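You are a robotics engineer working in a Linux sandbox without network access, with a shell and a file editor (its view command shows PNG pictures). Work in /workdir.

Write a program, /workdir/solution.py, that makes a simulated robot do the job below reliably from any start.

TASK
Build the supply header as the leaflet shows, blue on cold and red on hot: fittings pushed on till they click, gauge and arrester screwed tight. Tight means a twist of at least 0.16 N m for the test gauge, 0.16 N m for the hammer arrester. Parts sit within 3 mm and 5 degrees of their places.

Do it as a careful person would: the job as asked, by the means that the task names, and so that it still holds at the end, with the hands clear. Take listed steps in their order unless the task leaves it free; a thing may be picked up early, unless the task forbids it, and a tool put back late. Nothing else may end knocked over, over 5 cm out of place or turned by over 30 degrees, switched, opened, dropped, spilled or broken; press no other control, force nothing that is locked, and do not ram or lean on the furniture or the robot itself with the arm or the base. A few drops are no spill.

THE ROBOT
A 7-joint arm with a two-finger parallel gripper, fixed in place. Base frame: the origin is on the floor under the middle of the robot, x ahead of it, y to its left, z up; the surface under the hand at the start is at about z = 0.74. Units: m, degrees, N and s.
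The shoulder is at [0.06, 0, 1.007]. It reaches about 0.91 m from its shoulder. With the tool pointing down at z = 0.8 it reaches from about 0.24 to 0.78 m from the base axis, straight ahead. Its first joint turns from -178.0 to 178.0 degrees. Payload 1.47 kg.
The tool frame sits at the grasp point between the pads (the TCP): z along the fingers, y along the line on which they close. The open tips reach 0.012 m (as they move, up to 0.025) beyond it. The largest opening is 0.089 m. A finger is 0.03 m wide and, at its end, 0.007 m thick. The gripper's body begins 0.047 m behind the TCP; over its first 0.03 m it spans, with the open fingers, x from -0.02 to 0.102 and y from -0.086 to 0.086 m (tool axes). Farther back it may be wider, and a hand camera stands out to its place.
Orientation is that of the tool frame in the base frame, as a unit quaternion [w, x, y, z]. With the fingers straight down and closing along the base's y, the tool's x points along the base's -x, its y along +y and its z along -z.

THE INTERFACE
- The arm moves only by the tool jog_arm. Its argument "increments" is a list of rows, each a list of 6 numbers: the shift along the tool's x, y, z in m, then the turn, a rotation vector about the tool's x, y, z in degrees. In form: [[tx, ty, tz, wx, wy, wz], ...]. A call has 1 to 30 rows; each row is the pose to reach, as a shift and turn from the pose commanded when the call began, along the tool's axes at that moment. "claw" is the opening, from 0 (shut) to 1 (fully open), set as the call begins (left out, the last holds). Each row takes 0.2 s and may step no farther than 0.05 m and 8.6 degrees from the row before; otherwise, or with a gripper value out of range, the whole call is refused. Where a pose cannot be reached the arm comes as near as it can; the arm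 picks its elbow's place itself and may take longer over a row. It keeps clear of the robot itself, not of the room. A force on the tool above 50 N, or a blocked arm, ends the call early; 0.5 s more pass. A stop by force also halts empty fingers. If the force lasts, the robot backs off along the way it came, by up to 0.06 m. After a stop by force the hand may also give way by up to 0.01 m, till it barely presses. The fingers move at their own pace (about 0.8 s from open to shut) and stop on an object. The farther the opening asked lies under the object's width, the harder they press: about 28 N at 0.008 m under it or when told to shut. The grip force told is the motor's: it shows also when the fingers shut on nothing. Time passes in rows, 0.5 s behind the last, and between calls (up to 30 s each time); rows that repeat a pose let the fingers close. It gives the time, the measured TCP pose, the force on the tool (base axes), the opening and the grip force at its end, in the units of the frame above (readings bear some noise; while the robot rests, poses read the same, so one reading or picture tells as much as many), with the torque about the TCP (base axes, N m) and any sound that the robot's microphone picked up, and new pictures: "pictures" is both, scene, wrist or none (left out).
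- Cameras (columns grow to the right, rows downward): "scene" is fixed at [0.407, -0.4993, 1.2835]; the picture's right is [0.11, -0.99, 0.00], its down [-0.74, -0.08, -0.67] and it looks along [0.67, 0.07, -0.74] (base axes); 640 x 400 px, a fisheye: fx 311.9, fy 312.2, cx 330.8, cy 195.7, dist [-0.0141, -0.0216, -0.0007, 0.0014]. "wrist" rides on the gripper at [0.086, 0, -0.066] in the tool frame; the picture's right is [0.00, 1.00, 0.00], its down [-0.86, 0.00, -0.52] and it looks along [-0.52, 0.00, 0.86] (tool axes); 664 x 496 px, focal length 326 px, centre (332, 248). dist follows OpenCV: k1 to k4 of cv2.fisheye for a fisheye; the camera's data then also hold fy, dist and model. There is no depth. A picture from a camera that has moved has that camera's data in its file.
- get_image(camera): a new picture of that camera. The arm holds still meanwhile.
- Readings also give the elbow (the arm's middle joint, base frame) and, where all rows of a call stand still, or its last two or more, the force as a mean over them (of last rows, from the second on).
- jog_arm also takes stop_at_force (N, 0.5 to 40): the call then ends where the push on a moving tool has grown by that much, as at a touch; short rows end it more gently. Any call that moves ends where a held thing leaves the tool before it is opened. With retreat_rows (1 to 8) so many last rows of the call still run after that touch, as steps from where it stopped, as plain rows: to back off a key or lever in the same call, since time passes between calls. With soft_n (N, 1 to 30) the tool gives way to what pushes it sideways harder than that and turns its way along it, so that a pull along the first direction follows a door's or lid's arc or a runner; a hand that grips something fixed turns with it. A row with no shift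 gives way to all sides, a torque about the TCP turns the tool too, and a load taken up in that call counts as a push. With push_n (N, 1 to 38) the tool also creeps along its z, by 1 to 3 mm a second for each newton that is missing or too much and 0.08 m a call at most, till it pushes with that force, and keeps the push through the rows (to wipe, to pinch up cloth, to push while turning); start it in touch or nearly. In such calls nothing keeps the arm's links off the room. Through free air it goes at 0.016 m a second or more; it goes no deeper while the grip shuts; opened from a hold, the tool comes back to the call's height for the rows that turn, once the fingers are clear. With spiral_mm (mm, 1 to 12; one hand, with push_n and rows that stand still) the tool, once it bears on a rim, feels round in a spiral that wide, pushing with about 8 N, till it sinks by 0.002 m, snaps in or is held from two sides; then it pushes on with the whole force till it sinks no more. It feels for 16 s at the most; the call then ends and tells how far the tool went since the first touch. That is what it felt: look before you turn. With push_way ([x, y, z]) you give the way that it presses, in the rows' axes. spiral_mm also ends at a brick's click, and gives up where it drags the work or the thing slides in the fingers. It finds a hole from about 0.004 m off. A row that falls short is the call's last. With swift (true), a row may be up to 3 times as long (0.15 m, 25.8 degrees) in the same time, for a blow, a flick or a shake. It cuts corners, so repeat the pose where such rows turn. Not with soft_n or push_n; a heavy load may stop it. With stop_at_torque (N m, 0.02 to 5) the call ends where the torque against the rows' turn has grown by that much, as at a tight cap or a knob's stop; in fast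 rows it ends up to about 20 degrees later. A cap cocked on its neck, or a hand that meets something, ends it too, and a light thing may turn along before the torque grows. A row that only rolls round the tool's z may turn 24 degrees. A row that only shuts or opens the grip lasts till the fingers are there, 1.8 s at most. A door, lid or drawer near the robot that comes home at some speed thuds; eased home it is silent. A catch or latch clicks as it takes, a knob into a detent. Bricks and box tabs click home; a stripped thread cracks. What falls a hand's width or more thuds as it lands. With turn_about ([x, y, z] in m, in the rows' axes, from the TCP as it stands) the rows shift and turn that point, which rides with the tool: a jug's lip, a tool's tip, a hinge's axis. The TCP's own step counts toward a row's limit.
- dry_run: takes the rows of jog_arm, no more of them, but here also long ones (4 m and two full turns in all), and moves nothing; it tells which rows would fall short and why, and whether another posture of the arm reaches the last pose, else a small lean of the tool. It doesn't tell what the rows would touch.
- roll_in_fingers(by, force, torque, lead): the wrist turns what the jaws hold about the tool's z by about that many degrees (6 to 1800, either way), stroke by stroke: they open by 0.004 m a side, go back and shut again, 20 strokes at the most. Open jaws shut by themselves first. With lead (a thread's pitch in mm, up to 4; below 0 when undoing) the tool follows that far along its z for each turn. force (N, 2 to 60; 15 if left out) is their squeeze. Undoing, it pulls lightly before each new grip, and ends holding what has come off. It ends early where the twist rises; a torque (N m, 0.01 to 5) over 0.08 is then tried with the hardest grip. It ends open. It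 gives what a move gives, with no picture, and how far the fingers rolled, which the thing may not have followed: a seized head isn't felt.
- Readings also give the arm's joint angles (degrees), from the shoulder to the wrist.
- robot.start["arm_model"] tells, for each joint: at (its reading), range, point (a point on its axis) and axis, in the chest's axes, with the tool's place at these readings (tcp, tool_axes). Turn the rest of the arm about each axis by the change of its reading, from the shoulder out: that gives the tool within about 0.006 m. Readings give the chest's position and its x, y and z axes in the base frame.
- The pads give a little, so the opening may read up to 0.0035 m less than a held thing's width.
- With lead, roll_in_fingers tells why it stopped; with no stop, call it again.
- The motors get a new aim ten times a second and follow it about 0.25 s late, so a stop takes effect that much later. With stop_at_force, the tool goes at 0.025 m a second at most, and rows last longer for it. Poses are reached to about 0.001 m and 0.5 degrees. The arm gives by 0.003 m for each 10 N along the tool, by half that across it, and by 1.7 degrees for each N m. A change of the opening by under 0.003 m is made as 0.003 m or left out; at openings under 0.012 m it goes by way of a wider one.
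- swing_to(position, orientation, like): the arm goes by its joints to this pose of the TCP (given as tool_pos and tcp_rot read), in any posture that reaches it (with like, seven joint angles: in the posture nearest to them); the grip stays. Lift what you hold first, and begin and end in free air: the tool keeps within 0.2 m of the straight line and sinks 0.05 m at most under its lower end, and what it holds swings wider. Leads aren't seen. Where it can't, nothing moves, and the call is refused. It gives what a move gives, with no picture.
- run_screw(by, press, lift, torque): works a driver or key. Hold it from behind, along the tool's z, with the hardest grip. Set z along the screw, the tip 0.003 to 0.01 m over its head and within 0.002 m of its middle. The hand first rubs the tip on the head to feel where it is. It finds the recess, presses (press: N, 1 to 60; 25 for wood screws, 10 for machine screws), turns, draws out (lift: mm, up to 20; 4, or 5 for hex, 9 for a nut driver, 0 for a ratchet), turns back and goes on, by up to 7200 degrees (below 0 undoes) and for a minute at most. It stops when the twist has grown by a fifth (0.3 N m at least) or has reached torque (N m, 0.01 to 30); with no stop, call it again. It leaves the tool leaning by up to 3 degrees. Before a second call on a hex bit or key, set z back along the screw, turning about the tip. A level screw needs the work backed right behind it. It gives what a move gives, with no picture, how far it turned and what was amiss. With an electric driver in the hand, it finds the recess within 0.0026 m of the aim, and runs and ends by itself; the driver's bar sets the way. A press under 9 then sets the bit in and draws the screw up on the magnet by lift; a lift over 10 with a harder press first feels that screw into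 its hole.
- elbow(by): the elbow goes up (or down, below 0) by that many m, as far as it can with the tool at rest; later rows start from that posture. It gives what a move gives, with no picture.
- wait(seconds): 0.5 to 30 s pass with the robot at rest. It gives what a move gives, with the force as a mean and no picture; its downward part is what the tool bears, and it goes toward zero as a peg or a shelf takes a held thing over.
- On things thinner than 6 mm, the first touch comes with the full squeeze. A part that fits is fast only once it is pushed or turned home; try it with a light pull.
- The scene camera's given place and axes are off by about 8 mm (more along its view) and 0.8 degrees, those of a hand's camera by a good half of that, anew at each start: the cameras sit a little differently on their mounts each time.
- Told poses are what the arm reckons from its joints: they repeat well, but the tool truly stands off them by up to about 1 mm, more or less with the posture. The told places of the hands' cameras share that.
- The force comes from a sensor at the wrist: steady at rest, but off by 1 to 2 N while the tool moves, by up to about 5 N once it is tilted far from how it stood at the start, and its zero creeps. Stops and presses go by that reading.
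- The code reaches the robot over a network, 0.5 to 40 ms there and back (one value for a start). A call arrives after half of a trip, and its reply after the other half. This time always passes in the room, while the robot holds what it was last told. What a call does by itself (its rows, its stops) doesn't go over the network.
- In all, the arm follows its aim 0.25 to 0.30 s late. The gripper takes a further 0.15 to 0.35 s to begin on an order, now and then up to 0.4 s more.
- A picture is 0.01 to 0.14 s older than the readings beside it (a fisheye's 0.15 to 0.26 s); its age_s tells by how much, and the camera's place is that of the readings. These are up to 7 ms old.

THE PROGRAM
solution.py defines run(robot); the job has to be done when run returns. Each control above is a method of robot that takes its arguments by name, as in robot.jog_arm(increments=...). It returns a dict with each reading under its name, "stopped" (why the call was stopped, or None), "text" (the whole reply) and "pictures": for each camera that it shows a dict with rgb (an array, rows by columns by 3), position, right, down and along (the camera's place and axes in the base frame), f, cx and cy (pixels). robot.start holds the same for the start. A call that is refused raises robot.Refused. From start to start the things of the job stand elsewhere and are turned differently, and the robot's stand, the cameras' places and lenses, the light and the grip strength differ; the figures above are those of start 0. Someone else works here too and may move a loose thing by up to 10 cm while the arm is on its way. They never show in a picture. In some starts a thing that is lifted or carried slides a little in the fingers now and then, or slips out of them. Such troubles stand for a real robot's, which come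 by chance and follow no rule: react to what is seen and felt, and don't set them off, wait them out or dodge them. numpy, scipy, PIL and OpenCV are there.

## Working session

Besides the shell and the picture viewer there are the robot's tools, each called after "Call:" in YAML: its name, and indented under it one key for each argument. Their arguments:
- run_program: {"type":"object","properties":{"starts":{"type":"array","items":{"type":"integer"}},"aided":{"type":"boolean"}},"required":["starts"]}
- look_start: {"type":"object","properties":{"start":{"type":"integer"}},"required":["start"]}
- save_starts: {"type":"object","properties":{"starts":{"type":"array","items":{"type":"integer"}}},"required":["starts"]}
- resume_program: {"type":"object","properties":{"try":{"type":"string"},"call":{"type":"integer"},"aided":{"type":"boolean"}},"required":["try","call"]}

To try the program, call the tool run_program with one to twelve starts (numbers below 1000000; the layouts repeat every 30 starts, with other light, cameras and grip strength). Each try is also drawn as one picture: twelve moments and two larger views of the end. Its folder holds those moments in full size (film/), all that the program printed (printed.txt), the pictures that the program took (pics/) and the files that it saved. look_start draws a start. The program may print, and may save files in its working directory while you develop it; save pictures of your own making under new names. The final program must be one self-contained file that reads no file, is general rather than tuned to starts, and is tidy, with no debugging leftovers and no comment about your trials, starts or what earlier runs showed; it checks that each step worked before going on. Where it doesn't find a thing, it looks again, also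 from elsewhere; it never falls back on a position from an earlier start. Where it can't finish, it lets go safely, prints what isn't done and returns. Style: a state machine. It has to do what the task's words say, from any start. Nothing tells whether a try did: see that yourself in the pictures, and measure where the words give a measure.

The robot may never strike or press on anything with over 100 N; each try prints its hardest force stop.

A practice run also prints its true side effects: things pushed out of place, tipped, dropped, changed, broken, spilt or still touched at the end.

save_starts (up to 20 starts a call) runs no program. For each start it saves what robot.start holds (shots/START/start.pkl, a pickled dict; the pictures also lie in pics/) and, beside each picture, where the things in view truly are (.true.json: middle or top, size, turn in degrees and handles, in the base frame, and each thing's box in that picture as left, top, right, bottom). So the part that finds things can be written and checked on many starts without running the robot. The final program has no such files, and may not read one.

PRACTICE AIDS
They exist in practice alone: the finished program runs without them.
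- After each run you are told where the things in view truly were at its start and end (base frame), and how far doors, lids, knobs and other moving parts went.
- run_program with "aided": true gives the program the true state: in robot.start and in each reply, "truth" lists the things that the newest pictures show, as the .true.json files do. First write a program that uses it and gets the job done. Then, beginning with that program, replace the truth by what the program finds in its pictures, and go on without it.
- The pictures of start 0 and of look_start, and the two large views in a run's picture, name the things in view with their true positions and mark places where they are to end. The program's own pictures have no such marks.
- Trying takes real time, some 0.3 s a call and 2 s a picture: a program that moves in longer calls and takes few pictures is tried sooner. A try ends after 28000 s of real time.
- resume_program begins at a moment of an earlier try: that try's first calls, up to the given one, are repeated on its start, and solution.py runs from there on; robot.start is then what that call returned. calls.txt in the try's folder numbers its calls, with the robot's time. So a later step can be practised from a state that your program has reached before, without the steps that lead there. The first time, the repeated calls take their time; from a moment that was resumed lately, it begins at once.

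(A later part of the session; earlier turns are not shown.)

```bash
cd /workdir; cat build.sh; cat dev/t47.py; cat runs/031_start119/printed.txt; sed -n 325,375p runs/031_start119/calls.txt | cut -c1-260
```

```text
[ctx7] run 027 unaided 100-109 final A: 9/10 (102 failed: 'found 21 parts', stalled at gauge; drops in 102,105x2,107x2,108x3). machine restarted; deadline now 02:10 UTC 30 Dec
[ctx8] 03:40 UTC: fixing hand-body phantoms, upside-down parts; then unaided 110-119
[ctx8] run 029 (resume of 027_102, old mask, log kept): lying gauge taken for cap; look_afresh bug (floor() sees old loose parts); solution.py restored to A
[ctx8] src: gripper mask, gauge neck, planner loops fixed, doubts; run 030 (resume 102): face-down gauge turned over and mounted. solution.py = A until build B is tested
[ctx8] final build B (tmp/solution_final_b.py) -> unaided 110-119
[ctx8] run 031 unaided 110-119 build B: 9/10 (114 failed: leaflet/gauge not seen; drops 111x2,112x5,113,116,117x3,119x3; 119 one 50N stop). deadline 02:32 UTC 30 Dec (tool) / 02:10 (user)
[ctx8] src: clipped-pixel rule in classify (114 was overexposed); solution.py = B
#!/bin/bash
# build.sh [dev [extra files]] : concatenates src into solution.py; the plain build drops the trace lines
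cd /workdir
if [ "$1" = dev ]; then shift; cat src/*.py "$@" dev/hook.py > solution.py; else cat src/*.py | grep -v '^ *trace(' > solution.py; fi
python -m py_compile solution.py && wc -l solution.py
from common import *
SV=saved(sys.argv[1]); ids=list(SV); print(ids[:60]); ims=[]
for c in map(int,sys.argv[2:]):
    s=SV[c](); p=pic(s); a=bgr(s); cv2.putText(a,str(c),(3,24),0,0.9,(0,255,0),2); ims+= [a,classes(p)]
tiles(ims,4,'/workdir/tmp/a.png',0.55)
found 16 parts
stopped in row 17: the force on the tool changed by as much as was asked; the commanded pose now lies on the row's line, as far along as the tool got
the part has left the fingers
1: the hammer arrester is on
2: the test gauge is on
3: the end cap is on
4: the end cap is on
stopped in row 6: the force on the tool passed its limit at 50 N (the readings are from after the stop); the commanded pose is now the measured one
the part has left the fingers
5: the blue valve is on
6: the blue valve is on
stopped in row 4: the held thing left the tool; the commanded pose is now the measured one
7: the red valve is on
8: the red valve is on
9: the blue tail is on
10: the blue tail is on
11: the red tail is on
12: the red tail is on
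13: the end cap is on
14: the end cap is on
15: the end cap is on
16: the end cap is on
the header is built
325 738.1 s jog_arm
326 738.8 s jog_arm
327 738.8 s get_image
328 740.0 s jog_arm
329 740.7 s jog_arm
330 742.9 s jog_arm
331 748.6 s jog_arm
332 749.8 s jog_arm
333 750.9 s jog_arm
334 752.3 s jog_arm
335 753.6 s jog_arm
336 754.3 s jog_arm
337 755.1 s jog_arm
338 757.6 s jog_arm
339 759.7 s jog_arm
340 761.4 s jog_arm
341 763.2 s jog_arm
342 765.4 s jog_arm
343 767.8 s jog_arm
344 768.7 s jog_arm
345 769.5 s jog_arm
346 770.2 s jog_arm
347 771.6 s jog_arm
348 771.6 s get_image
349 773.0 s jog_arm
350 777.2 s jog_arm
351 778.0 s jog_arm
352 778.7 s jog_arm
353 780.4 s jog_arm
354 781.8 s jog_arm
355 783.0 s jog_arm
356 785.1 s jog_arm
357 787.6 s wait
358 788.8 s jog_arm
359 789.9 s jog_arm
360 794.0 s jog_arm
361 795.3 s jog_arm
362 796.1 s jog_arm
363 796.9 s jog_arm
364 796.9 s get_image
365 798.2 s jog_arm
366 798.9 s jog_arm
367 800.9 s jog_arm
368 805.3 s jog_arm
369 806.5 s jog_arm
370 807.6 s jog_arm
371 810.3 s jog_arm
372 811.0 s jog_arm
373 811.8 s jog_arm
374 811.8 s get_image
375 815.3 s jog_arm
```

```bash
cd /workdir; cat src/70_job.py
```

```text
# ---------------------------------------------------------------- the job

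TWIST = 0.25         # N m, a safe step over the 0.16 that count as tight
HOVER = 0.028        # how high a part waits over the rim or table that it is to meet
MOST_EFFORTS = 24    # moves and setbacks for any one seat


def outward_view(azimuth, out=0.56, height=1.08, tilt=31):
    return shift(SHOULDER * [1, 1, 0]) @ turn(Z, azimuth) @ shift(out, 0, height) @ turn(Y, -tilt) @ DOWNWARD


def view_of(place, spin, distance):
    """A pose of the tool from which the camera looks down on a place on the table."""
    tilt = 12 + 120 * max(norm((place - SHOULDER)[:2]) - 0.62, 0)
    return (shift(*place[:2], TABLE_Z) @ turn(Z, heading(place - SHOULDER)) @ turn(Y, -tilt) @ turn(Z, spin)
            @ DOWNWARD @ shift(0.456 * distance - 0.056, 0, -distance))


class Job:
    """The states of the work. Each state is a method that gives the next one."""

    def __init__(self, robot):
        self.arm, self.scene = Arm(robot), Scene()
        self.troubles = (Setback, robot.Refused, ValueError, IndexError, cv2.error)
        self.surveyed = False
        self.move = None             # the move under way
        self.grip = None             # the tool's pose in the frame of the part that it holds
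        self.proud = 0.0             # how far the part on the present seat is over its seated height
        self.tight = False           # whether it has been screwed tight
        self.last_place = None       # where the part of the last move was last known to be
        self.favourite = None        # the part to go on with
        self.to_park = []            # places of parts to be taken out of the header's way
        self.not_found = 0
        self.efforts = 0

    @property
    def seat(self):
        return SEATS[len(self.scene.mounted)]

    @property
    def held(self):
        return Part(self.move.part.kind, self.arm.tool @ inverse(self.grip))

    @property
    def seated(self):
        return Part(self.move.part.kind, self.move.target)

    def picture(self, snapshot=None):
        return Picture(*(snapshot or self.arm.snapshot()), self.scene.mount, self.scene.solid())

    def go(self, tool, *obstacles):
        load = np.zeros((0, 3)) if self.grip is None else carry(inverse(self.grip), self.held.kind.skin[0])
        self.arm.travel(tool, union(self.scene.solid(), *obstacles), load)

    def snapshots(self, tools, *obstacles):
        """Takes a picture from each of these poses to which the arm has a way."""
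        taken = []
        for tool in tools:
            if has_room(tool, self.arm.opening, self.scene.solid()):
                with suppress(NoWay):
                    self.go(tool, *obstacles)
                    taken.append(self.arm.snapshot())
        return taken

    @property
    def aside(self):
        """An angle by which views are varied, so that no look after a setback is quite like the last."""
        return 9 * np.sin(2 * self.efforts)

    def row(self, *stance):
        """Views along the table."""
        azimuth = heading(place_of(self.scene.board) - SHOULDER) + self.aside
        return [outward_view(azimuth + side, *stance) for side in (-54, -27, 0, 27, 54)]

    def ring(self, place, distances=(0.255, 0.31)):
        """Views of a place from four sides, each from the first distance at which there is room."""
        solid = self.scene.solid()
        sides = [[view_of(place, spin + self.aside, far) for far in distances] for spin in (125, 45, -45, -125)]
        return [max(views, key=lambda tool: has_room(tool, self.arm.opening, solid)) for views in sides]

    def take(self, tool, grip):
        """Slides the open fingers round a part, from behind, and closes them on it."""
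        arm = self.arm
        arm.glide(tool @ shift(0, 0, -STAND_OFF))
        arm.glide(tool, 0.004, stop_at_force=7)
        arm.settle(tool)
        arm.set_opening(0)
        trace("grip", arm.opening, grip.width, lean(arm.tool), arm.force)
        if not grip.width - 0.0055 < arm.opening < max(grip.width, grip.opening - SLACK) + 0.005:
            raise Setback(f"the jaws didn't close squarely on the {self.move.part.kind.name}")
        self.grip = grip.pose

    def let_go(self):
        self.last_place, self.grip = self.held.middle, None
        self.arm.set_opening(max(self.move.grip.width, self.arm.opening * self.arm.holds) + SLACK)
        self.arm.glide(self.arm.tool @ shift(0, 0, -STAND_OFF))

    # -- getting to know the table

    def find_board(self):
        self.scene = Scene()
        self.arm.swing(perch(np.zeros(7)))
        for azimuth in (0, 30, -30, 60, -60):
            self.go(outward_view(azimuth + self.aside))
            if self.scene.find_board(self.picture()):
                return self.survey
        raise Setback("the header's board is not in sight")

    def survey(self):
        scene = self.scene
        row, ring = self.snapshots(self.row()), self.snapshots(self.ring(place_of(scene.board)))
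        if len(row + ring) < 6 or not scene.calibrate([self.picture(taken) for taken in row[1:-1] + ring]):
            raise Setback("the board doesn't show clearly")
        pictures = [self.picture(taken) for taken in row + ring]
        if not scene.find_props(pictures):
            raise Setback("the leaflet or a rack doesn't show clearly")
        scene.find_parts(pictures)
        self.surveyed, self.last_place = True, place_of(scene.board)
        print(f"found {len(scene.loose)} parts")
        return self.take_stock

    def look_afresh(self):
        """Gives up all that is believed of the loose parts, as some of it may be wrong."""
        taken = self.snapshots(self.row() + self.ring(place_of(self.scene.board)))
        if taken:
            self.scene.find_parts([self.picture(snapshot) for snapshot in taken])
        return self.look_around

    def look_around(self):
        """Looks where a part was last, then from ever more places till none is missing."""
        scene = self.scene
        board = place_of(scene.board)
        for views in (self.ring(self.last_place), self.row(), self.ring(board), self.row(0.36, 1.1, 12)):
            pictures = [self.picture(taken) for taken in self.snapshots(views)]
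            scene.forget(pictures)
            search = Search(pictures, scene.solid())
            for kind in scene.missing() * 3 if pictures else ():
                glimpse = kind in scene.missing() and search.stray({kind: 1}, scene.on_worktop, scene.floor)
                if glimpse:
                    search.discount(glimpse.solid.painted(ANY))
                    self.inspect(glimpse)
            trace("around", [kind.name for kind in scene.missing()])
            if not scene.missing():
                break
        self.not_found = len(scene.missing())
        return self.take_stock

    def inspect(self, glimpse):
        """Makes sure from near by what has been glimpsed, and how it lies."""
        taken = self.snapshots(self.ring(glimpse.middle, (0.17, 0.2, 0.255, 0.31)), glimpse.solid)
        part = taken and self.scene.find_stray([self.picture(snapshot) for snapshot in taken], glimpse.middle)
        trace("inspect", glimpse.kind.name, glimpse.middle, glimpse.tilt, len(taken), part and (part.kind.name, part.middle.round(4), round(part.tilt)))
        if part:
            self.scene.loose.append(part)
            self.favourite = part

    def take_stock(self):
        self.to_park = [part.middle for part in self.scene.loose if gets_walled_in(self.scene, part)]
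        return self.choose

    # -- taking a part

    def choose(self):
        scene = self.scene
        self.efforts += 1
        if len(scene.mounted) == len(SEATS) or self.efforts > MOST_EFFORTS:
            return self.finish
        if len(scene.missing()) > self.not_found:
            return self.look_around
        while self.to_park:
            part = scene.nearest(self.to_park.pop(), within=0.03)
            self.move = part and plan_move(scene, part, self.seat if part.kind is self.seat.kind else None)
            if self.move:
                return self.approach
        place = place_of(self.seat.pose(scene.board))
        parts = [part for part in scene.loose if part.kind is self.seat.kind]
        for part in sorted(parts, key=lambda part: (part is not self.favourite, part.lies, norm(part.middle - place))):
            self.move = plan_move(scene, part, self.seat)
            if self.move:
                return self.approach
        for part in parts:
            for other in sorted(scene.loose, key=lambda other: norm(other.middle - part.middle))[1:]:
                self.move = norm(other.middle - part.middle) < 0.1 and plan_move(scene, other, None)
                if self.move:
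                    return self.approach
        print(f"no {self.seat.kind.name} is within reach")
        self.efforts += MOST_EFFORTS // 4
        return self.look_afresh

    def approach(self):
        """Looks at the part from just behind the grip, and goes on only if it is still as planned."""
        arm, scene, move, part = self.arm, self.scene, self.move, self.move.part
        planned, self.last_place = Part(part.kind, part.pose), part.middle
        if arm.opening > move.grip.opening:
            arm.set_opening(move.grip.opening)
        self.go(looking_pose(move, scene.solid()))
        arm.set_opening(move.grip.opening)
        scene.confirm(self.picture(), part)
        if part not in scene.loose or len(scene.missing()) > self.not_found:
            print(f"the {part.kind.name} or a part near it has been moved")
            return self.look_around
        self.favourite = part
        change = part.change_from(planned)
        tool = change @ move.grip.tool
        trace("see", planned.kind.name, step_of(inverse(move.grip.tool) @ tool), "mount" if move.mounts else "shift", move.grip.opening - move.grip.width)
        if (norm(part.middle - planned.middle) > 0.02
                or angle_between(part.pose[:3, 2], (change @ planned.pose)[:3, 2]) > 20
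                or np.isinf(rate_tools(tool[None], move.grip.width, move.grip.opening, scene.solid(part), MM)[0])):
            print(f"the {part.kind.name} is not as it was")
            return self.take_stock
        move.part, move.grip.tool = part, tool
        return self.pick

    def pick(self):
        arm, scene, move = self.arm, self.scene, self.move
        scene.misses.append(move.grip.tool)
        scene.loose.remove(move.part)
        self.take(move.grip.tool, move.grip)
        arm.rise(0.025, 0.008)
        scene.misses.pop()
        return self.carry

    def carry(self):
        """Brings the part over its target, sees how it sits in the fingers, and lines it up."""
        scene, move, kind = self.scene, self.move, self.move.part.kind
        over = shift(0, 0, HOVER + (self.seat.depth if move.mounts else 0)) @ move.target
        self.go(over @ self.grip)
        self.grip = fit_in_hand(self.picture(), kind, self.grip, scene.solid())
        if self.arm.opening < move.grip.width - 0.008:
            raise Setback(f"the {kind.name} has turned in the fingers or left them")
        slid = step_of(inverse(move.grip.pose) @ self.grip)
        if move.mounts and (norm(slid[3:5]) > (4 if kind.lead else 10) or abs(slid[0]) > (3 if kind.lead else 8) * MM):
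            raise Setback(f"the {kind.name} sits askew in the fingers")
        tool, width = over @ self.grip, move.grip.width
        if norm(slid[3:]) < 10 or np.isfinite(rate_tools(tool[None], width, width, scene.solid())[0]):
            self.arm.settle(tool)
        return self.insert if move.mounts else self.set_down

    def gap(self):
        """How far the held part still is over its target."""
        return self.held.pose[2, 3] - self.move.target[2, 3]

    def set_down(self):
        move = self.move
        if not self.arm.lower(HOVER - 0.008, 0.003, 5):
            self.arm.lower(0.02, 0.001)
        off = self.held.middle - self.seated.middle
        trace("down", off, self.arm.force)
        self.let_go()
        if move.in_doubt or abs(off[2]) > 0.01 or self.efforts > MOST_EFFORTS // 3:
            return self.look_around
        self.favourite = Part(move.part.kind, shift(off * [1, 1, 0]) @ move.target)
        self.scene.loose.append(self.favourite)
        return self.choose

    # -- mounting it

    def insert(self):
        """Lowers the part on to its seat, feeling for the way in if it meets the rim."""
        arm, kind, depth = self.arm, self.move.part.kind, self.seat.depth
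        rest = depth - 0.002 if kind.lead else 0.004
        if not arm.lower(HOVER - 0.006, 0.003, 5):
            arm.lower(depth + 0.009, 0.001)
        trace("touch", self.gap(), arm.force)
        if self.gap() > rest:
            arm.push_down(7, 8, soft_n=2)
            trace("ease", self.gap(), arm.force)
        if self.gap() > max(rest, depth - 0.004):
            arm.push_down(10, 3, spiral_mm=4)
            trace("spiral", self.gap(), arm.force)
        if self.gap() > rest and not kind.lead:
            arm.push_down(14, 10, soft_n=2)
            trace("ease", self.gap(), arm.force)
        if not -0.008 < self.gap() < rest + 0.003 and arm.clicks < 1:
            arm.rise(depth + 0.01 - self.gap(), 0.004)
            raise Setback(f"the {kind.name} didn't go on")
        if kind.lead:
            self.tight = "torque asked" in arm.roll(1800, kind.lead, torque=TWIST)
        self.let_go()
        return self.align if kind.lever else self.feel_top

    def feel_top(self):
        """Sets the shut fingertips on the part on the seat, and so finds how high it stands."""
        arm, part = self.arm, self.seated
        tool = fingertip_pose(part.middle + part.kind.length / 2 * Z, self.scene.solid() + part.solid, arm.tool)
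        if tool is None:
            raise Setback(f"there is no room over the {part.kind.name}")
        arm.set_opening(0)
        self.go(shift(0, 0, 0.026) @ tool, part.solid)
        if not arm.lower(0.019, 0.002, 5):
            arm.lower(0.014, 0.001)
        self.proud = arm.tool[2, 3] - tool[2, 3]
        trace("top", self.proud, lean(tool), arm.force)
        if self.proud < -0.005:
            self.move = None
            raise Setback(f"the {part.kind.name} has fallen off")
        if not part.kind.lead and self.proud < 0.012:
            return self.press
        arm.rise(STAND_OFF)
        return self.tick_off if self.tight and self.proud < 0.003 else self.take_off

    def press(self):
        """Presses on the part ever harder till it clicks."""
        arm = self.arm
        for force, rows, pace in ((18, 6, 0), (28, 6, 0), (38, 6, 0), (38, 14, 0.001)):
            if arm.clicks < 1:
                arm.push_down(force, rows, pace, soft_n=2)
                trace("push", arm.force, arm.clicks)
        arm.rise(STAND_OFF, 0.01)
        if arm.clicks < 1:
            return self.take_off
        return self.align if self.seat.kind.lever else self.tick_off

    def take_again(self, pose):
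        """Grips the part on the seat, which has this pose."""
        tool = pose @ self.move.grip.pose
        self.go(tool @ shift(0, 0, -STAND_OFF), self.seated.kind.shape.at(pose))
        self.arm.set_opening(self.move.grip.width + SLACK)
        self.take(tool, self.move.grip)

    def align(self):
        """Looks down on a valve on its stub, and turns it till its lever points the right way."""
        arm, scene, valve = self.arm, self.scene, self.seated
        for _ in range(3):
            view = pose_over(valve, scene.solid() + valve.solid)
            if view is None:
                break
            self.go(view, valve.solid)
            arm.set_opening(0.06)
            pose, match = fit_on_table([self.picture()], valve.kind.shape, valve.pose, scene.solid(), (14, 8, 4, 2))
            error = heading((inverse(valve.pose) @ pose)[:3, 0])
            trace("yaw", error, match, step_of(inverse(valve.pose) @ pose))
            if match < 0.35 or abs(error) < (3 if arm.clicks > 0 else 1.5):
                break
            self.take_again(valve.pose @ turn(Z, error))
            arm.glide(valve.pose @ turn(Z, -error) @ inverse(valve.pose) @ arm.tool)
            trace("turned", arm.force)
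            self.let_go()
        return self.tick_off if arm.clicks > 0 else self.feel_top

    def take_off(self):
        """Takes a part off its seat for another try, unless a light pull shows that it is fast after all."""
        arm, kind = self.arm, self.move.part.kind
        print(f"the {kind.name} may not be fast")
        self.take_again(shift(0, 0, self.proud) @ self.move.target)
        if kind.lead:
            self.tight = False
            arm.roll(-1800, kind.lead)
            arm.set_opening(0)
        else:
            weight = arm.force[2]
            arm.rise(0.0025, 0.0005)
            trace("pull", arm.force, weight)
            if self.proud < 0.003 and weight - arm.force[2] > 5:
                self.let_go()
                return self.tick_off
        arm.rise(self.seat.depth + 0.01, 0.003)
        return self.put_aside

    def tick_off(self):
        self.scene.mounted.append(self.seated)
        print(f"{len(self.scene.mounted)}: the {self.seated.kind.name} is on")
        self.move, self.tight, self.efforts, self.arm.clicks = None, False, 0, 0
        return self.choose

    # -- what goes wrong, and the end

    def recover(self):
        """Gets the hand clear after a setback, and sees whether it still holds the part."""
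        arm = self.arm
        arm.rest(2)
        if not self.surveyed:
            return self.find_board
        if self.grip is not None and arm.holds:
            arm.rise(0.015, 0.005)
            return self.put_aside
        if self.grip is not None:
            self.last_place, self.grip = self.held.middle, None
        if arm.holds:
            arm.set_opening(arm.opening + SLACK)
        if arm.tool[2, 3] < TABLE_Z + 0.22:
            arm.glide(arm.tool @ shift(0, 0, -STAND_OFF), 0.01, may_stop=True)
        if self.move and self.move.mounts and norm((self.last_place - self.seated.middle)[:2]) < 0.015:
            return self.feel_top
        return self.look_around

    def put_aside(self):
        """Makes for a free spot, so that the part can be put down and gripped afresh."""
        part, grips = self.move.part, self.move.grip.only(None)
        grips.pose, grips.width = self.grip[None], np.array([self.arm.opening])
        spots = np.roll(list(free_spots(self.scene, self.held)), self.efforts, axis=0)
        move = next(filter(None, (shifting_move(part, grips, spot, self.scene.solid()) for spot in spots)), None)
        if move is None:
            raise Setback(f"there is no room to put the {part.kind.name} down")
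        self.move, move.in_doubt = move, True
        return self.carry

    def finish(self):
        """Puts down what the hand still holds, takes the hand away and tells what is left undone."""
        with suppress(*self.troubles):
            if self.grip is not None:
                self.arm.lower(0.15, 0.005)
                self.let_go()
        with suppress(*self.troubles):
            self.go(outward_view(heading(place_of(self.arm.tool) - SHOULDER), 0.4))
        left = [seat.kind.name for seat in SEATS[len(self.scene.mounted):]]
        print("not mounted: " + ", ".join(left) if left else "the header is built")


def run(robot):
    job = Job(robot)
    state = job.find_board
    while state:
        try:
            state = state()
        except job.troubles as trouble:
            print(trouble)
            job.efforts += 1
            state = job.recover if job.efforts < MOST_EFFORTS + 4 else job.finish
```

```bash
cd /workdir; cat src/60_arm.py src/55_plan.py
```

```text
# ---------------------------------------------------------------- moving

class Setback(Exception):
    """A step didn't go as planned."""


class NoWay(Setback):
    """A move wasn't begun, as no free way was found for it."""


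class Arm:
    """The robot's controls in terms of poses in the base frame."""

    def __init__(self, robot):
        self.robot = robot
        self.clicks = 0              # fittings heard to snap on, less those heard to pop off
        self.squeezes = False
        self.note(robot.start)

    def note(self, reply):
        self.opening = reply["opening"]
        self.clicks += str(reply.get("heard")).count("snap") - str(reply.get("heard")).count("pop")
        self.joints, self.force = np.array(reply["joint angles"]), np.array(reply["wrist_force"])
        self.tool = shift(reply["tool_pos"])
        self.tool[:3, :3] = Rotation.from_quat(np.roll(reply["tcp_rot"], -1)).as_matrix()
        return reply

    @property
    def holds(self):
        return self.squeezes and self.opening > 0.008

    def command(self, control, may_stop=False, **arguments):
        held = self.holds and "claw" not in arguments
        reply = self.note(control(**arguments))
        if held and not self.holds:
            raise Setback("the part has left the fingers")
        if not may_stop and (reply["stopped"] or "leant on" in reply["text"]):
            raise Setback(reply["stopped"] or "the arm has touched something")
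        return reply

    def jog(self, rows, **options):
        return self.command(self.robot.jog_arm, increments=np.asarray(rows, float).tolist(), **options)

    def rest(self, seconds):
        self.note(self.robot.wait(seconds=seconds))

    def set_opening(self, opening):
        self.squeezes = opening == 0
        self.jog(np.zeros((1, 6)), claw=float(np.clip(opening / FULL_OPENING, 0, 1)))

    def glide(self, tool, pace=0.025, **options):
        """Goes straight to a pose that is near."""
        step = step_of(inverse(self.tool) @ tool)
        count = int(np.clip(np.ceil(max(norm(step[:3]) / pace, norm(step[3:]) / 6)), 1, 30))
        return self.jog(np.linspace(np.zeros(6), step, count + 1)[1:], **options)

    def settle(self, tool):
        """Goes straight to a pose and takes up what is left of the way."""
        for tries in range(3):
            left = step_of(inverse(self.tool) @ tool)
            if max(norm(left[:3]) / MM, norm(left[3:])) < (0.3 if tries < 2 else 3):
                return
            self.glide(tool)
        raise Setback("the arm doesn't get to where it should be")

    def rise(self, height, pace=0.025):
        self.glide(shift(0, 0, height) @ self.tool, pace)

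    def lower(self, depth, pace, force=3):
        """Goes straight down by this much at the most. Tells whether it met something."""
        return bool(self.glide(shift(0, 0, -depth) @ self.tool, pace, stop_at_force=force, may_stop=True)["stopped"])

    def push_down(self, force, rows, pace=0.0, **options):
        """Presses straight down with this force; with a pace, a few newtons harder."""
        down = -self.tool[2, :3]
        self.jog(np.outer(np.arange(1, rows + 1), np.r_[pace * down, 0, 0, 0]),
                 push_n=force, push_way=down.tolist(), may_stop=True, **options)

    def roll(self, degrees, lead, **options):
        """Turns a screwed part till something stops it. Gives the reason."""
        self.squeezes = False
        for _ in range(4):
            reply = self.note(self.robot.roll_in_fingers(by=degrees, lead=np.sign(degrees) * lead, **options))
            trace("roll", reply["fingers rolled"], reply["stopped"])
            if reply["stopped"]:
                return reply["stopped"]
        return ""

    def follow(self, tools):
        while len(tools):
            rows = np.array([step_of(step) for step in inverse(self.tool) @ tools[:30]])
            count = np.argmax(np.r_[norm(rows[:, 3:]), 180] > 140)
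            self.jog(rows[:count])
            tools = tools[count:]

    def swing(self, joints):
        """Goes by the joints to a posture high over the table."""
        tool = forward(joints[None])[0][0]
        quaternion = np.roll(Rotation.from_matrix(tool[:3, :3]).as_quat(), 1)
        self.command(self.robot.swing_to, position=place_of(tool).tolist(), orientation=quaternion.tolist(),
                     like=joints.tolist())

    def snapshot(self):
        return self.robot.get_image(camera="wrist")["pictures"]["wrist"], self.tool, self.opening

    def posture(self):
        """The posture that the plans assume for the present pose; the arm's own may have drifted from it."""
        planned = solve(self.tool[None])[0]
        return planned if abs(planned[6] - self.joints[6]) < 180 else self.joints

    def pass_to(self, goal, solid, points):
        """Goes to a posture by a way that keeps the arm and these points of the tool clear of the solid."""
        ways = (route(solid, self.posture(), goal, points, caution) for caution in (1, 0.4))
        way = next((way for way in ways if way is not None), None)
        if way is None:
            raise NoWay("there is no free way")
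        for start, end in zip(way, way[1:]):
            if (start != end).any():
                self.follow(forward(swept(start, end, 0.035, 6)[1:])[0])

    def travel(self, tool, solid, load):
        """Brings the tool with the points of its load to a pose. Long turns of the wrist make the elbow
        drift aside, which a swing high over the table spares or mends."""
        goal, points = solve(tool[None])[0], np.concatenate([finger_points(self.opening), load])
        if np.isnan(goal[0]):
            raise NoWay("the place is out of reach")
        posture = self.posture()
        drift = max(abs(posture - self.joints).max(), abs(self.joints[2]) - 20)
        if drift > 70 or not len(load) and (drift > 30 or abs(goal[6] - posture[6]) > 130):
            with suppress(NoWay, self.robot.Refused):
                self.pass_to(perch(posture), solid, points)
                self.swing(perch(goal))
        self.pass_to(goal, solid, points)
        self.settle(tool)


# ---------------------------------------------------------------- choosing grips

SLACK = 0.012        # how much wider than a part the jaws open to take it or let it go
STAND_OFF = 0.07     # how far back from a grip the hand looks at the part
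SPINS = turn(Z, np.arange(0, 360, 15.0))


@dataclass
class Grips:
    """Ways to hold a part: the tool's pose in the part's frame, the width between the pads, and what
    speaks against each. Once rated for a part where it is, also the tool's pose and opening there."""
    pose: np.ndarray
    width: np.ndarray
    cost: np.ndarray
    tool: np.ndarray
    opening: np.ndarray

    def only(self, which):
        return Grips(*(field[which] for field in vars(self).values()))


@cache
def side_grips(kind, tilt_step=15):
    """Grips with the pads on a part's sides, the tool leaning by any angle to its axis."""
    low, high = kind.span
    side, tilt, across, height = grid((0, 90, 180, 270) if kind.lever else (0,), np.arange(-180, 180, tilt_step),
                                      np.arange(-4, 5) * 0.0025, np.arange(low - 0.006, high + 0.012, 0.005)).T
    lever = kind.lever * (side % 180 > 0)
    width = 2 * kind.radius + lever
    tips = shift(np.c_[lever / 2, 0 * lever, height]) @ turn(Z, side) @ shift(np.outer(across, X))
    tips = tips @ turn(Y, tilt) @ DOWNWARD
    poses = tips @ shift(np.outer(-tip_reach(width), Z))
    heights = np.arange(low, high, MM)
    x, _, z = np.moveaxis(carry(inverse(tips), np.outer(heights, Z)), -1, 0)
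    margin = 0.002 if kind.radius > 0.01 else 0.001
    on_pad = (abs(x) < 0.015 - margin) & (z < -margin) & (z > -0.034)
    held = on_pad.sum(1) * MM
    middle, aside, depth = ((on_pad * values).sum(1) * MM / np.maximum(held, MM) for values in (heights, x, -z))
    cost = 0.8 * np.maximum(1 - held / min(high - low, 0.024), 0) + 3 * middle + 40 * abs(aside)
    cost += 20 * (kind.lever - lever) + 8 * abs(middle - kind.length / 2) * abs(np.sin(np.radians(tilt)))
    cost += 100 * np.maximum(kind.radius - 0.012 - depth, 0)      # a thick part is to sit deep
    grips = Grips(poses, width, cost, poses, width + SLACK).only(held > 0.007)
    fits = kind.shape.distance(carry(grips.pose, HAND_POINTS), 0.01).min(1) > 0.008
    return grips.only(fits & (carry(inverse(grips.pose), kind.skin[0])[..., 2].min(1) > -0.038))


@cache
def end_grips(kind):
    """Grips with the pads on a part's two ends."""
    across, depth = grid(np.arange(-3, 4) * 0.004, (0.009, 0.005, 0.001, -0.003)).T
    spins = all_products(turn(Z, np.arange(0, 360, 7.5)), turn(X, [90, -90]))
    poses = shift(0, 0, kind.length / 2) @ all_products(
        spins, shift(np.c_[across, 0 * depth, depth - tip_reach(kind.length)]))
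    width, cost = np.full(len(poses), kind.length), np.tile(1 + 30 * abs(across) - 40 * depth, len(spins))
    return Grips(poses, width, cost, poses, np.minimum(width + SLACK, FULL_OPENING)).only(width < FULL_OPENING - 0.008)


def lean(tools):
    return angle_between(tools[..., :3, 2], -Z)


def rate_tools(tools, widths, openings, solid, room=0.005):
    """What speaks against having the hand at each of these poses round a part; inf where it can't be."""
    costs, sizes = np.full(len(tools), np.inf), np.broadcast_to(np.c_[widths, openings], (len(tools), 2))
    for width, opening in np.unique(sizes, axis=0):
        points = finger_points(opening) + (tip_reach(width) - tip_reach(opening)) * Z
        some = np.flatnonzero((sizes == (width, opening)).all(1) & (lean(tools) < 62))
        some = some[carry(tools[some], points)[..., 2].min(1, initial=9) > TABLE_Z + 1.8 * MM]
        fingers_gap = solid.only(solid.colour != GREY).distance(carry(tools[some], points), 0.012).min(1)
        some, fingers_gap = some[fingers_gap > 1.5 * MM], fingers_gap[fingers_gap > 1.5 * MM]
        joints = solve(tools[some])
        some, fingers_gap, joints = (a[np.isfinite(joints[:, 0])] for a in (some, fingers_gap, joints))
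        backed, body_gap = solve(tools[some] @ shift(0, 0, -STAND_OFF)), arm_gap(solid, joints, 0.025)
        cost = np.maximum(strain(joints), strain(backed)) + (1 - fingers_gap / 0.012) ** 2 + (1 - body_gap / 0.025) ** 2
        costs[some] = np.where(np.isfinite(cost) & (body_gap > room), cost, np.inf)
    return costs


def placed(grips, part, spins, slant=0.3):
    """These grips, spun about the part's axis in each way that leaves the jaws no more than this off level."""
    grips = grips.only(np.repeat(np.arange(len(grips.cost)), len(spins)))
    grips.pose = np.tile(spins, (len(grips.cost) // len(spins), 1, 1)) @ grips.pose
    grips.tool = part.pose @ grips.pose
    grips.cost = grips.cost + (lean(grips.tool) / 90) ** 2 + 2 * abs(grips.tool[:, 2, 1])
    return grips.only(abs(grips.tool[:, 2, 1]) < slant)


def square_grips(part, tilt_step=15, most_lean=50, slant=0.3):
    level = (heading(part.pose[2]) + 45) % 90 - 45
    spins = SPINS if not part.kind.lever else turn(Z, [0.0, level] if part.lies else [0.0])
    grips = placed(side_grips(part.kind, tilt_step), part, spins, 0.75 if part.kind.lever else slant)
    return grips.only(lean(grips.tool) < most_lean)


def rough_grips(part):
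    """Grips for fetching a part that can't be taken squarely: with slanting jaws, by its ends, or askew."""
    sets = [square_grips(part, 15, 62, 0.75)]
    for square in (placed(end_grips(part.kind), part, SPINS[:1]), square_grips(part, 7.5, 62)):
        pivots = shift(carry(square.tool, np.array([[0, 0, 0.015]]))[:, 0])
        for skew in (0, -10, 10, -20, 20, -30, 30):
            sets.append(Grips(square.pose, square.width, square.cost + abs(skew) / 25,
                              pivots @ turn(Z, skew) @ inverse(pivots) @ square.tool,
                              np.minimum(square.opening + abs(skew) * 0.0008, FULL_OPENING)))
    sets += [Grips(grips.pose, grips.width, grips.cost + 1.5, grips.tool, grips.opening - SLACK / 2) for grips in sets]
    return Grips(*map(np.concatenate, zip(*(vars(grips).values() for grips in sets))))


def awkwardness(part, grips):
    """What speaks against closing the jaws on a lying part: that its surface faces upward where they
    first meet it, so that they would ride up. inf if it does so much, or if they aren't clear of it."""
    places, normals, _ = part.kind.finest_skin
    x, y, z = np.moveaxis(carry(inverse(grips.tool) @ part.pose, places), -1, 0)
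    between = (abs(x) < 0.015) & (z < tip_reach(grips.width)[:, None])
    sides = np.where(between, [y, -y], -1)
    first = sides > sides.max(2, keepdims=True) - 0.4 * MM
    rise = (first @ (unit(normals) @ part.pose[2, :3]) / first.sum(2)).max(0).clip(0)
    return np.where((rise < 0.45) & (sides.max((0, 2)) < grips.opening / 2 - 0.002), 5 * rise ** 2, np.inf)


def usable(part, grips, solid, enough=400, room=0.005):
    """The best of these grips for which the hand has room and reach, and which won't ride up on the part."""
    grips = grips.only(np.argsort(grips.cost))
    extra = np.full(len(grips.cost), np.inf)
    for some in np.array_split(np.arange(len(extra)), 1 + len(extra) // 500):
        if np.isfinite(extra).sum() < enough:
            extra[some] = rate_tools(grips.tool[some], grips.width[some], grips.opening[some], solid, room)
            some = some[np.isfinite(extra[some]) & part.lies]
            extra[some] += awkwardness(part, grips.only(some))
    grips.cost = grips.cost + extra
    return grips.only(np.isfinite(extra))


@dataclass
class Move:
    """To take a part with this grip and bring it to this pose, on its seat or on the table."""
    part: Part
    grip: Grips
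    target: np.ndarray
    mounts: bool
    in_doubt: bool = False       # whether the part is to be looked at afresh once it is down


def best_move(part, grips, targets, solid, mounts=False):
    tools = (targets[:, None] @ grips.pose).reshape(-1, 4, 4)
    target, grip = grid(range(len(targets)), range(len(grips.cost))).astype(int).T
    costs = grips.cost[grip] + (lean(tools) / (35 if mounts else 70)) ** 2
    costs += (angle_between(tools[:, :3, 0], grips.tool[grip, :3, 0]) / 300) ** 2
    order = np.argsort(costs)
    order = order[lean(tools[order]) < 62]
    best, least = None, np.inf
    for some in np.array_split(order[:4000], 1 + len(order[:4000]) // 400):
        if len(some) and costs[some[0]] < least:
            widths = grips.width[grip[some]]
            total = costs[some] + rate_tools(tools[some], widths, widths + SLACK, solid)
            if total.min() < least:
                best, least = some[total.argmin()], total.min()
    return None if best is None else Move(part, grips.only(grip[best]), targets[target[best]], mounts)


def free_spots(scene, part):
    """Clear places in easy reach for putting a part down, the best first."""
    spots = carry(scene.board, grid(np.arange(-0.28, 0.0, 0.02), np.arange(-0.5, 0.51, 0.02), [0]))
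    spots = spots[abs(norm((spots - SHOULDER)[:, :2]) - 0.48) < 0.14]
    solid = scene.solid(part)
    solid = solid.only(place_of(solid.frame)[:, 2] > TABLE_Z)
    room = solid.distance(spots + 0.02 * Z, 0.12)
    merit = room - 0.12 * norm(spots - part.middle) - 0.2 * abs(norm((spots - SHOULDER)[:, :2]) - 0.5)
    merit[room < 0.05] = -np.inf
    for _ in range(4):
        if np.isfinite(merit.max()):
            spot = spots[merit.argmax()]
            merit[norm(spots - spot) < 0.1] = -np.inf
            yield spot * [1, 1, 0]


def tilt_of(grips):
    return angle_between(grips.pose[..., :3, 2], -Z)


def upending(grips):
    """The grips that leave the hand over the table and its camera on top when the part stands."""
    return grips.only((tilt_of(grips) < 62) & ((grips.pose[:, 2, 0] > 0) | (tilt_of(grips) < 32)))


def grounded(part):
    """The part's pose, the same way up, on the table at the origin and with its top towards -y."""
    foot = np.r_[part.middle[:2], carry(part.pose, part.kind.fine_skin[0])[:, 2].min() - TABLE_Z]
    return turn(Z, -90 - heading(part.pose[:3, 2])) @ shift(-foot) @ part.pose


def shifting_move(part, grips, spot, solid):
    """The best move that puts a part down on a spot the same way up as it is."""
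    return best_move(part, grips, shift(spot) @ SPINS @ grounded(part), solid)


def standing_move(part, grips, spot, solid):
    return best_move(part, grips, shift(spot) @ SPINS @ part.kind.resting_poses()[0][0], solid)


def laying_moves(part, grips, spot, solid):
    """Moves that lay a part down on a spot so that the next one can stand it up."""
    kind, rolls = part.kind, SPINS[::12] if part.kind.lever or part.lies else SPINS
    level = shift(0, 0, TABLE_Z + kind.radius) @ turn(X, 90) @ rolls @ shift(0, 0, -kind.length / 2)
    lying = np.array([*level, *[poses[0] for poses in kind.resting_poses()[1:-1]], *[grounded(part)] * bool(part.lies)])
    for away in (0, -30, 30, -60, 60, -90, 90):
        move = best_move(part, grips, shift(spot) @ turn(Z, heading(spot - SHOULDER) + 90 + away) @ lying, solid)
        laid = move and Part(kind, move.target)
        if laid and standing_move(laid, usable(laid, upending(square_grips(laid)), solid), spot, solid):
            move.in_doubt = abs(part.tilt - 90) > 7
            yield move


def possible_moves(scene, part, seat):
    """Moves that bring a part nearer to its seat, or None for each that can't be made: to mount it,
    to stand it up in easy reach, to lay it so that it can be stood up, or just to fetch it."""
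    kind, solid, spots = part.kind, scene.solid(part), list(free_spots(scene, part))

    def promising(grips, **options):
        for miss in scene.misses:
            unlike = norm(place_of(grips.tool - miss)) / 0.03 + norm((grips.tool - miss)[:, :3, 1:]).max(1) / 0.4
            grips.cost = grips.cost + np.maximum(1 - unlike, 0)
        return usable(part, grips, solid, **options)

    grips = promising(upending(square_grips(part)))
    if seat and part.tilt < 10:
        fit = tilt_of(grips) < (1 if kind.lead else 46 if kind.radius < 0.01 or not is_far(part) else 16)
        fit &= (norm(grips.pose[:, :2, 3]) < 0.1 * MM) | (not kind.lead)
        targets = seat.pose(scene.board) @ (SPINS[:1] if kind.lever else SPINS)
        yield best_move(part, grips.only(fit), targets, solid, True)
    for spot in spots:
        yield standing_move(part, grips, spot, solid)
    grips = square_grips(part)
    grips = promising(grips.only(part.lies | (abs(tilt_of(grips) - 90) < 62)), enough=400 if part.lies else 4000)
    for spot in spots if len(grips.cost) else ():
        yield from laying_moves(part, grips, spot, solid)
    grips = promising(rough_grips(part), room=0.002)
    for spot in spots:
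        yield shifting_move(part, grips, spot, solid)


def looking_pose(move, solid):
    """A pose just behind the grip from which the camera looks down on the part steeply, if it can."""
    pads = move.grip.tool @ shift(0, 0, 0.015)
    tools = pads @ turn(Y, [0, 15, 30, 45]) @ shift(0, 0, -0.015 - STAND_OFF)
    slant = angle_between(place_of(tools @ CAMERA) - move.part.middle, Z)
    costs = rate_tools(tools, move.grip.opening, move.grip.opening, solid) + np.maximum(slant - 35, 0) / 10
    return tools[(costs + [0, 0.3, 0.6, 0.9]).argmin()]


def pose_over(valve, solid):
    """A pose from which the camera sees a standing valve with its lever straight behind it, or before it."""
    tools = all_products(turn(Y, [0, 15, 30]), turn(Z, [180, 0])) @ DOWNWARD @ shift(0, 0, -STAND_OFF)
    tools = valve.pose @ shift(0, 0, valve.kind.length) @ tools
    costs = rate_tools(tools, 0.06, 0.06, solid) + [0, 1, 0.3, 2, 0.6, 3]
    return tools[costs.argmin()] if np.isfinite(costs.min()) else None


def has_room(tool, opening, solid):
    joints = solve(tool[None])
    return (np.isfinite(joints[0, 0]) and arm_gap(solid, joints, 0.04)[0] > 0.02
            and solid.distance(carry(tool, finger_points(opening))).min() > 0.02)


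def is_far(part):
    return norm((part.middle - SHOULDER)[:2]) > 0.63


def plan_move(scene, part, seat):
    return next(filter(None, possible_moves(scene, part, seat)), None)


def gets_walled_in(scene, part):
    """Whether the header will be in the way of taking this part by the time that it is needed."""
    last = max(i for i, seat in enumerate(SEATS) if seat.kind is part.kind)
    header = [seat.kind.shape.at(seat.pose(scene.board)) for seat in SEATS[:last]]
    now, then = (usable(part, square_grips(part), union(scene.fixtures(), *more), 50).cost.min(initial=9)
                 for more in ([], header))
    return then > now + 0.7


def fingertip_pose(top, solid, near):
    """The tool's pose for pressing on a part's top with the shut fingers' tips, or their edge."""
    tilts = np.array([0, 10, -10, 20, -20, 30, -30])
    touches = turn(X, tilts) @ shift(np.c_[0 * tilts, 0.007 * np.sign(tilts), np.full(7, tip_reach(0))]) @ DOWNWARD
    tools = shift(top) @ all_products(SPINS, touches)
    costs = rate_tools(shift(0, 0, 0.015) @ tools, 0, 0, solid) + (lean(tools) / 20) ** 2
    costs += angle_between(tools[:, :3, 0], near[:3, 0]) / 600
    return tools[costs.argmin()] if np.isfinite(costs.min()) else None
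```

```bash
cd /workdir/dev; export OMP_NUM_THREADS=1 OPENBLAS_NUM_THREADS=1; python t47.py 031_start119 327 338 348 364 374 2>&1 | tail -5; ls ../runs/031_start119 ../runs/031_start119/pics | head -150 | tr '\n' ' '
```

```text
Traceback (most recent call last):
  File "/workdir/dev/t47.py", line 4, in <module>
    s=SV[c](); p=pic(s); a=bgr(s); cv2.putText(a,str(c),(3,24),0,0.9,(0,255,0),2); ims+= [a,classes(p)]
      ~~^^^
KeyError: 327
../runs/031_start119: calls.txt film film.png pics printed.txt solution.py  ../runs/031_start119/pics: 000_scene.json 000_scene.png 000_wrist.json 000_wrist.png 006_wrist.json 006_wrist.png 011_wrist.json 011_wrist.png 016_wrist.json 016_wrist.png 020_wrist.json 020_wrist.png 025_wrist.json 025_wrist.png 030_wrist.json 030_wrist.png 037_wrist.json 037_wrist.png 042_wrist.json 042_wrist.png 047_wrist.json 047_wrist.png 052_wrist.json 052_wrist.png 060_wrist.json 060_wrist.png 075_wrist.json 075_wrist.png 090_wrist.json 090_wrist.png 100_wrist.json 100_wrist.png 1025_wrist.json 1025_wrist.png 1037_wrist.json 1037_wrist.png 104_wrist.json 104_wrist.png 1058_wrist.json 1058_wrist.png 1071_wrist.json 1071_wrist.png 1092_wrist.json 1092_wrist.png 109_wrist.json 109_wrist.png 1104_wrist.json 1104_wrist.png 1127_wrist.json 1127_wrist.png 1138_wrist.json 1138_wrist.png 113_wrist.json 113_wrist.png 121_wrist.json 121_wrist.png 125_wrist.json 125_wrist.png 130_wrist.json 130_wrist.png 137_wrist.json 137_wrist.png 147_wrist.json 147_wrist.png 162_wrist.json 162_wrist.png 166_wrist.json 166_wrist.png 170_wrist.json 170_wrist.png 175_wrist.json 175_wrist.png 181_wrist.json 181_wrist.png 185_wrist.json 185_wrist.png 189_wrist.json 189_wrist.png 194_wrist.json 194_wrist.png 202_wrist.json 202_wrist.png 215_wrist.json 215_wrist.png 227_wrist.json 227_wrist.png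 239_wrist.json 239_wrist.png 253_wrist.json 253_wrist.png 266_wrist.json 266_wrist.png 288_wrist.json 288_wrist.png 301_wrist.json 301_wrist.png 325_wrist.json 325_wrist.png 338_wrist.json 338_wrist.png 358_wrist.json 358_wrist.png 370_wrist.json 370_wrist.png 392_wrist.json 392_wrist.png 408_wrist.json 408_wrist.png 419_wrist.json 419_wrist.png 423_wrist.json 423_wrist.png 427_wrist.json 427_wrist.png 431_wrist.json 431_wrist.png 435_wrist.json 435_wrist.png 439_wrist.json 439_wrist.png 443_wrist.json 443_wrist.png 447_wrist.json 447_wrist.png 451_wrist.json 451_wrist.png 458_wrist.json 458_wrist.png 462_wrist.json 462_wrist.png 466_wrist.json 466_wrist.png 470_wrist.json 470_wrist.png 478_wrist.json 478_wrist.png 492_wrist.json 492_wrist.png 496_wrist.json 496_wrist.png 502_wrist.json 
```

```bash
cd /workdir/runs/031_start119; grep get_image calls.txt | awk '{print $1}' | tr '\n' ' '; echo; ls pics | grep wrist.png | sed 's/_wrist.png//' | sort -n | tr '\n' ' '; echo; grep -v 'jog_arm\|get_image' calls.txt; cat pics/358_wrist.json; sed -n '/^def saved/,/^def /p' ../../dev/common.py
```

```text
5 9 13 17 21 25 31 35 39 43 49 61 74 82 86 90 94 100 104 108 114 122 135 139 143 147 152 156 160 164 171 183 194 205 218 230 250 262 284 296 316 327 348 364 374 378 382 386 390 394 398 402 406 412 416 420 424 432 445 449 455 459 465 469 473 477 484 495 507 520 533 547 555 565 579 590 604 616 627 640 645 659 663 666 670 676 679 683 687 694 706 720 732 745 758 765 777 791 803 816 830 837 848 869 880 899 910 931 941 966 978 999 1011 1032 1044 1066 1077 
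000 006 011 016 020 025 030 037 042 047 052 060 075 090 100 104 109 113 121 125 130 137 147 162 166 170 175 181 185 189 194 202 215 227 239 253 266 288 301 325 338 358 370 392 408 419 423 427 431 435 439 443 447 451 458 462 466 470 478 492 496 502 506 513 517 521 525 532 544 556 569 583 597 605 615 630 641 655 668 679 692 697 712 716 719 723 729 732 736 740 748 760 774 787 800 813 820 832 847 859 872 886 894 905 926 937 957 968 989 999 1025 1037 1058 1071 1092 1104 1127 1138 
1 3.5 s swing_to
27 31.9 s swing_to
77 124.2 s wait
96 157.6 s swing_to
110 178.5 s swing_to
117 202.2 s swing_to
130 222.5 s wait
149 255.2 s swing_to
166 289.4 s swing_to
213 364.6 s swing_to
235 458.0 s roll_in_fingers
236 503.6 s roll_in_fingers
268 618.3 s roll_in_fingers
269 656.3 s roll_in_fingers
357 787.6 s wait
408 857.8 s swing_to
427 890.3 s swing_to
440 910.7 s wait
451 927.4 s swing_to
461 945.4 s swing_to
479 979.1 s swing_to
574 1120.2 s swing_to
654 1238.1 s wait
672 1271.1 s swing_to
689 1304.7 s swing_to
715 1348.2 s swing_to
740 1391.1 s swing_to
786 1460.9 s swing_to
{"position": [0.8269, 0.1714, 0.9306], "right": [0.1003, -0.995, 0.0014], "down": [-0.9574, -0.0962, 0.2722], "along": [-0.2707, -0.0286, -0.9622], "f": 326.5, "cx": 332.0, "cy": 248.0, "age_s": 0.047}def saved(d):
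    """call -> shot, from the pictures that a plain try leaves"""
    out={}
    for f in sorted(glob.glob(f'/workdir/runs/{d}/pics/*_wrist.json')):
        out[int(f.split('/')[-1].split('_')[0])]=lambda f=f:{**json.load(open(f)),'rgb':cv2.imread(f[:-4]+'png')[...,::-1].copy()}
    return dict(sorted(out.items()))
```

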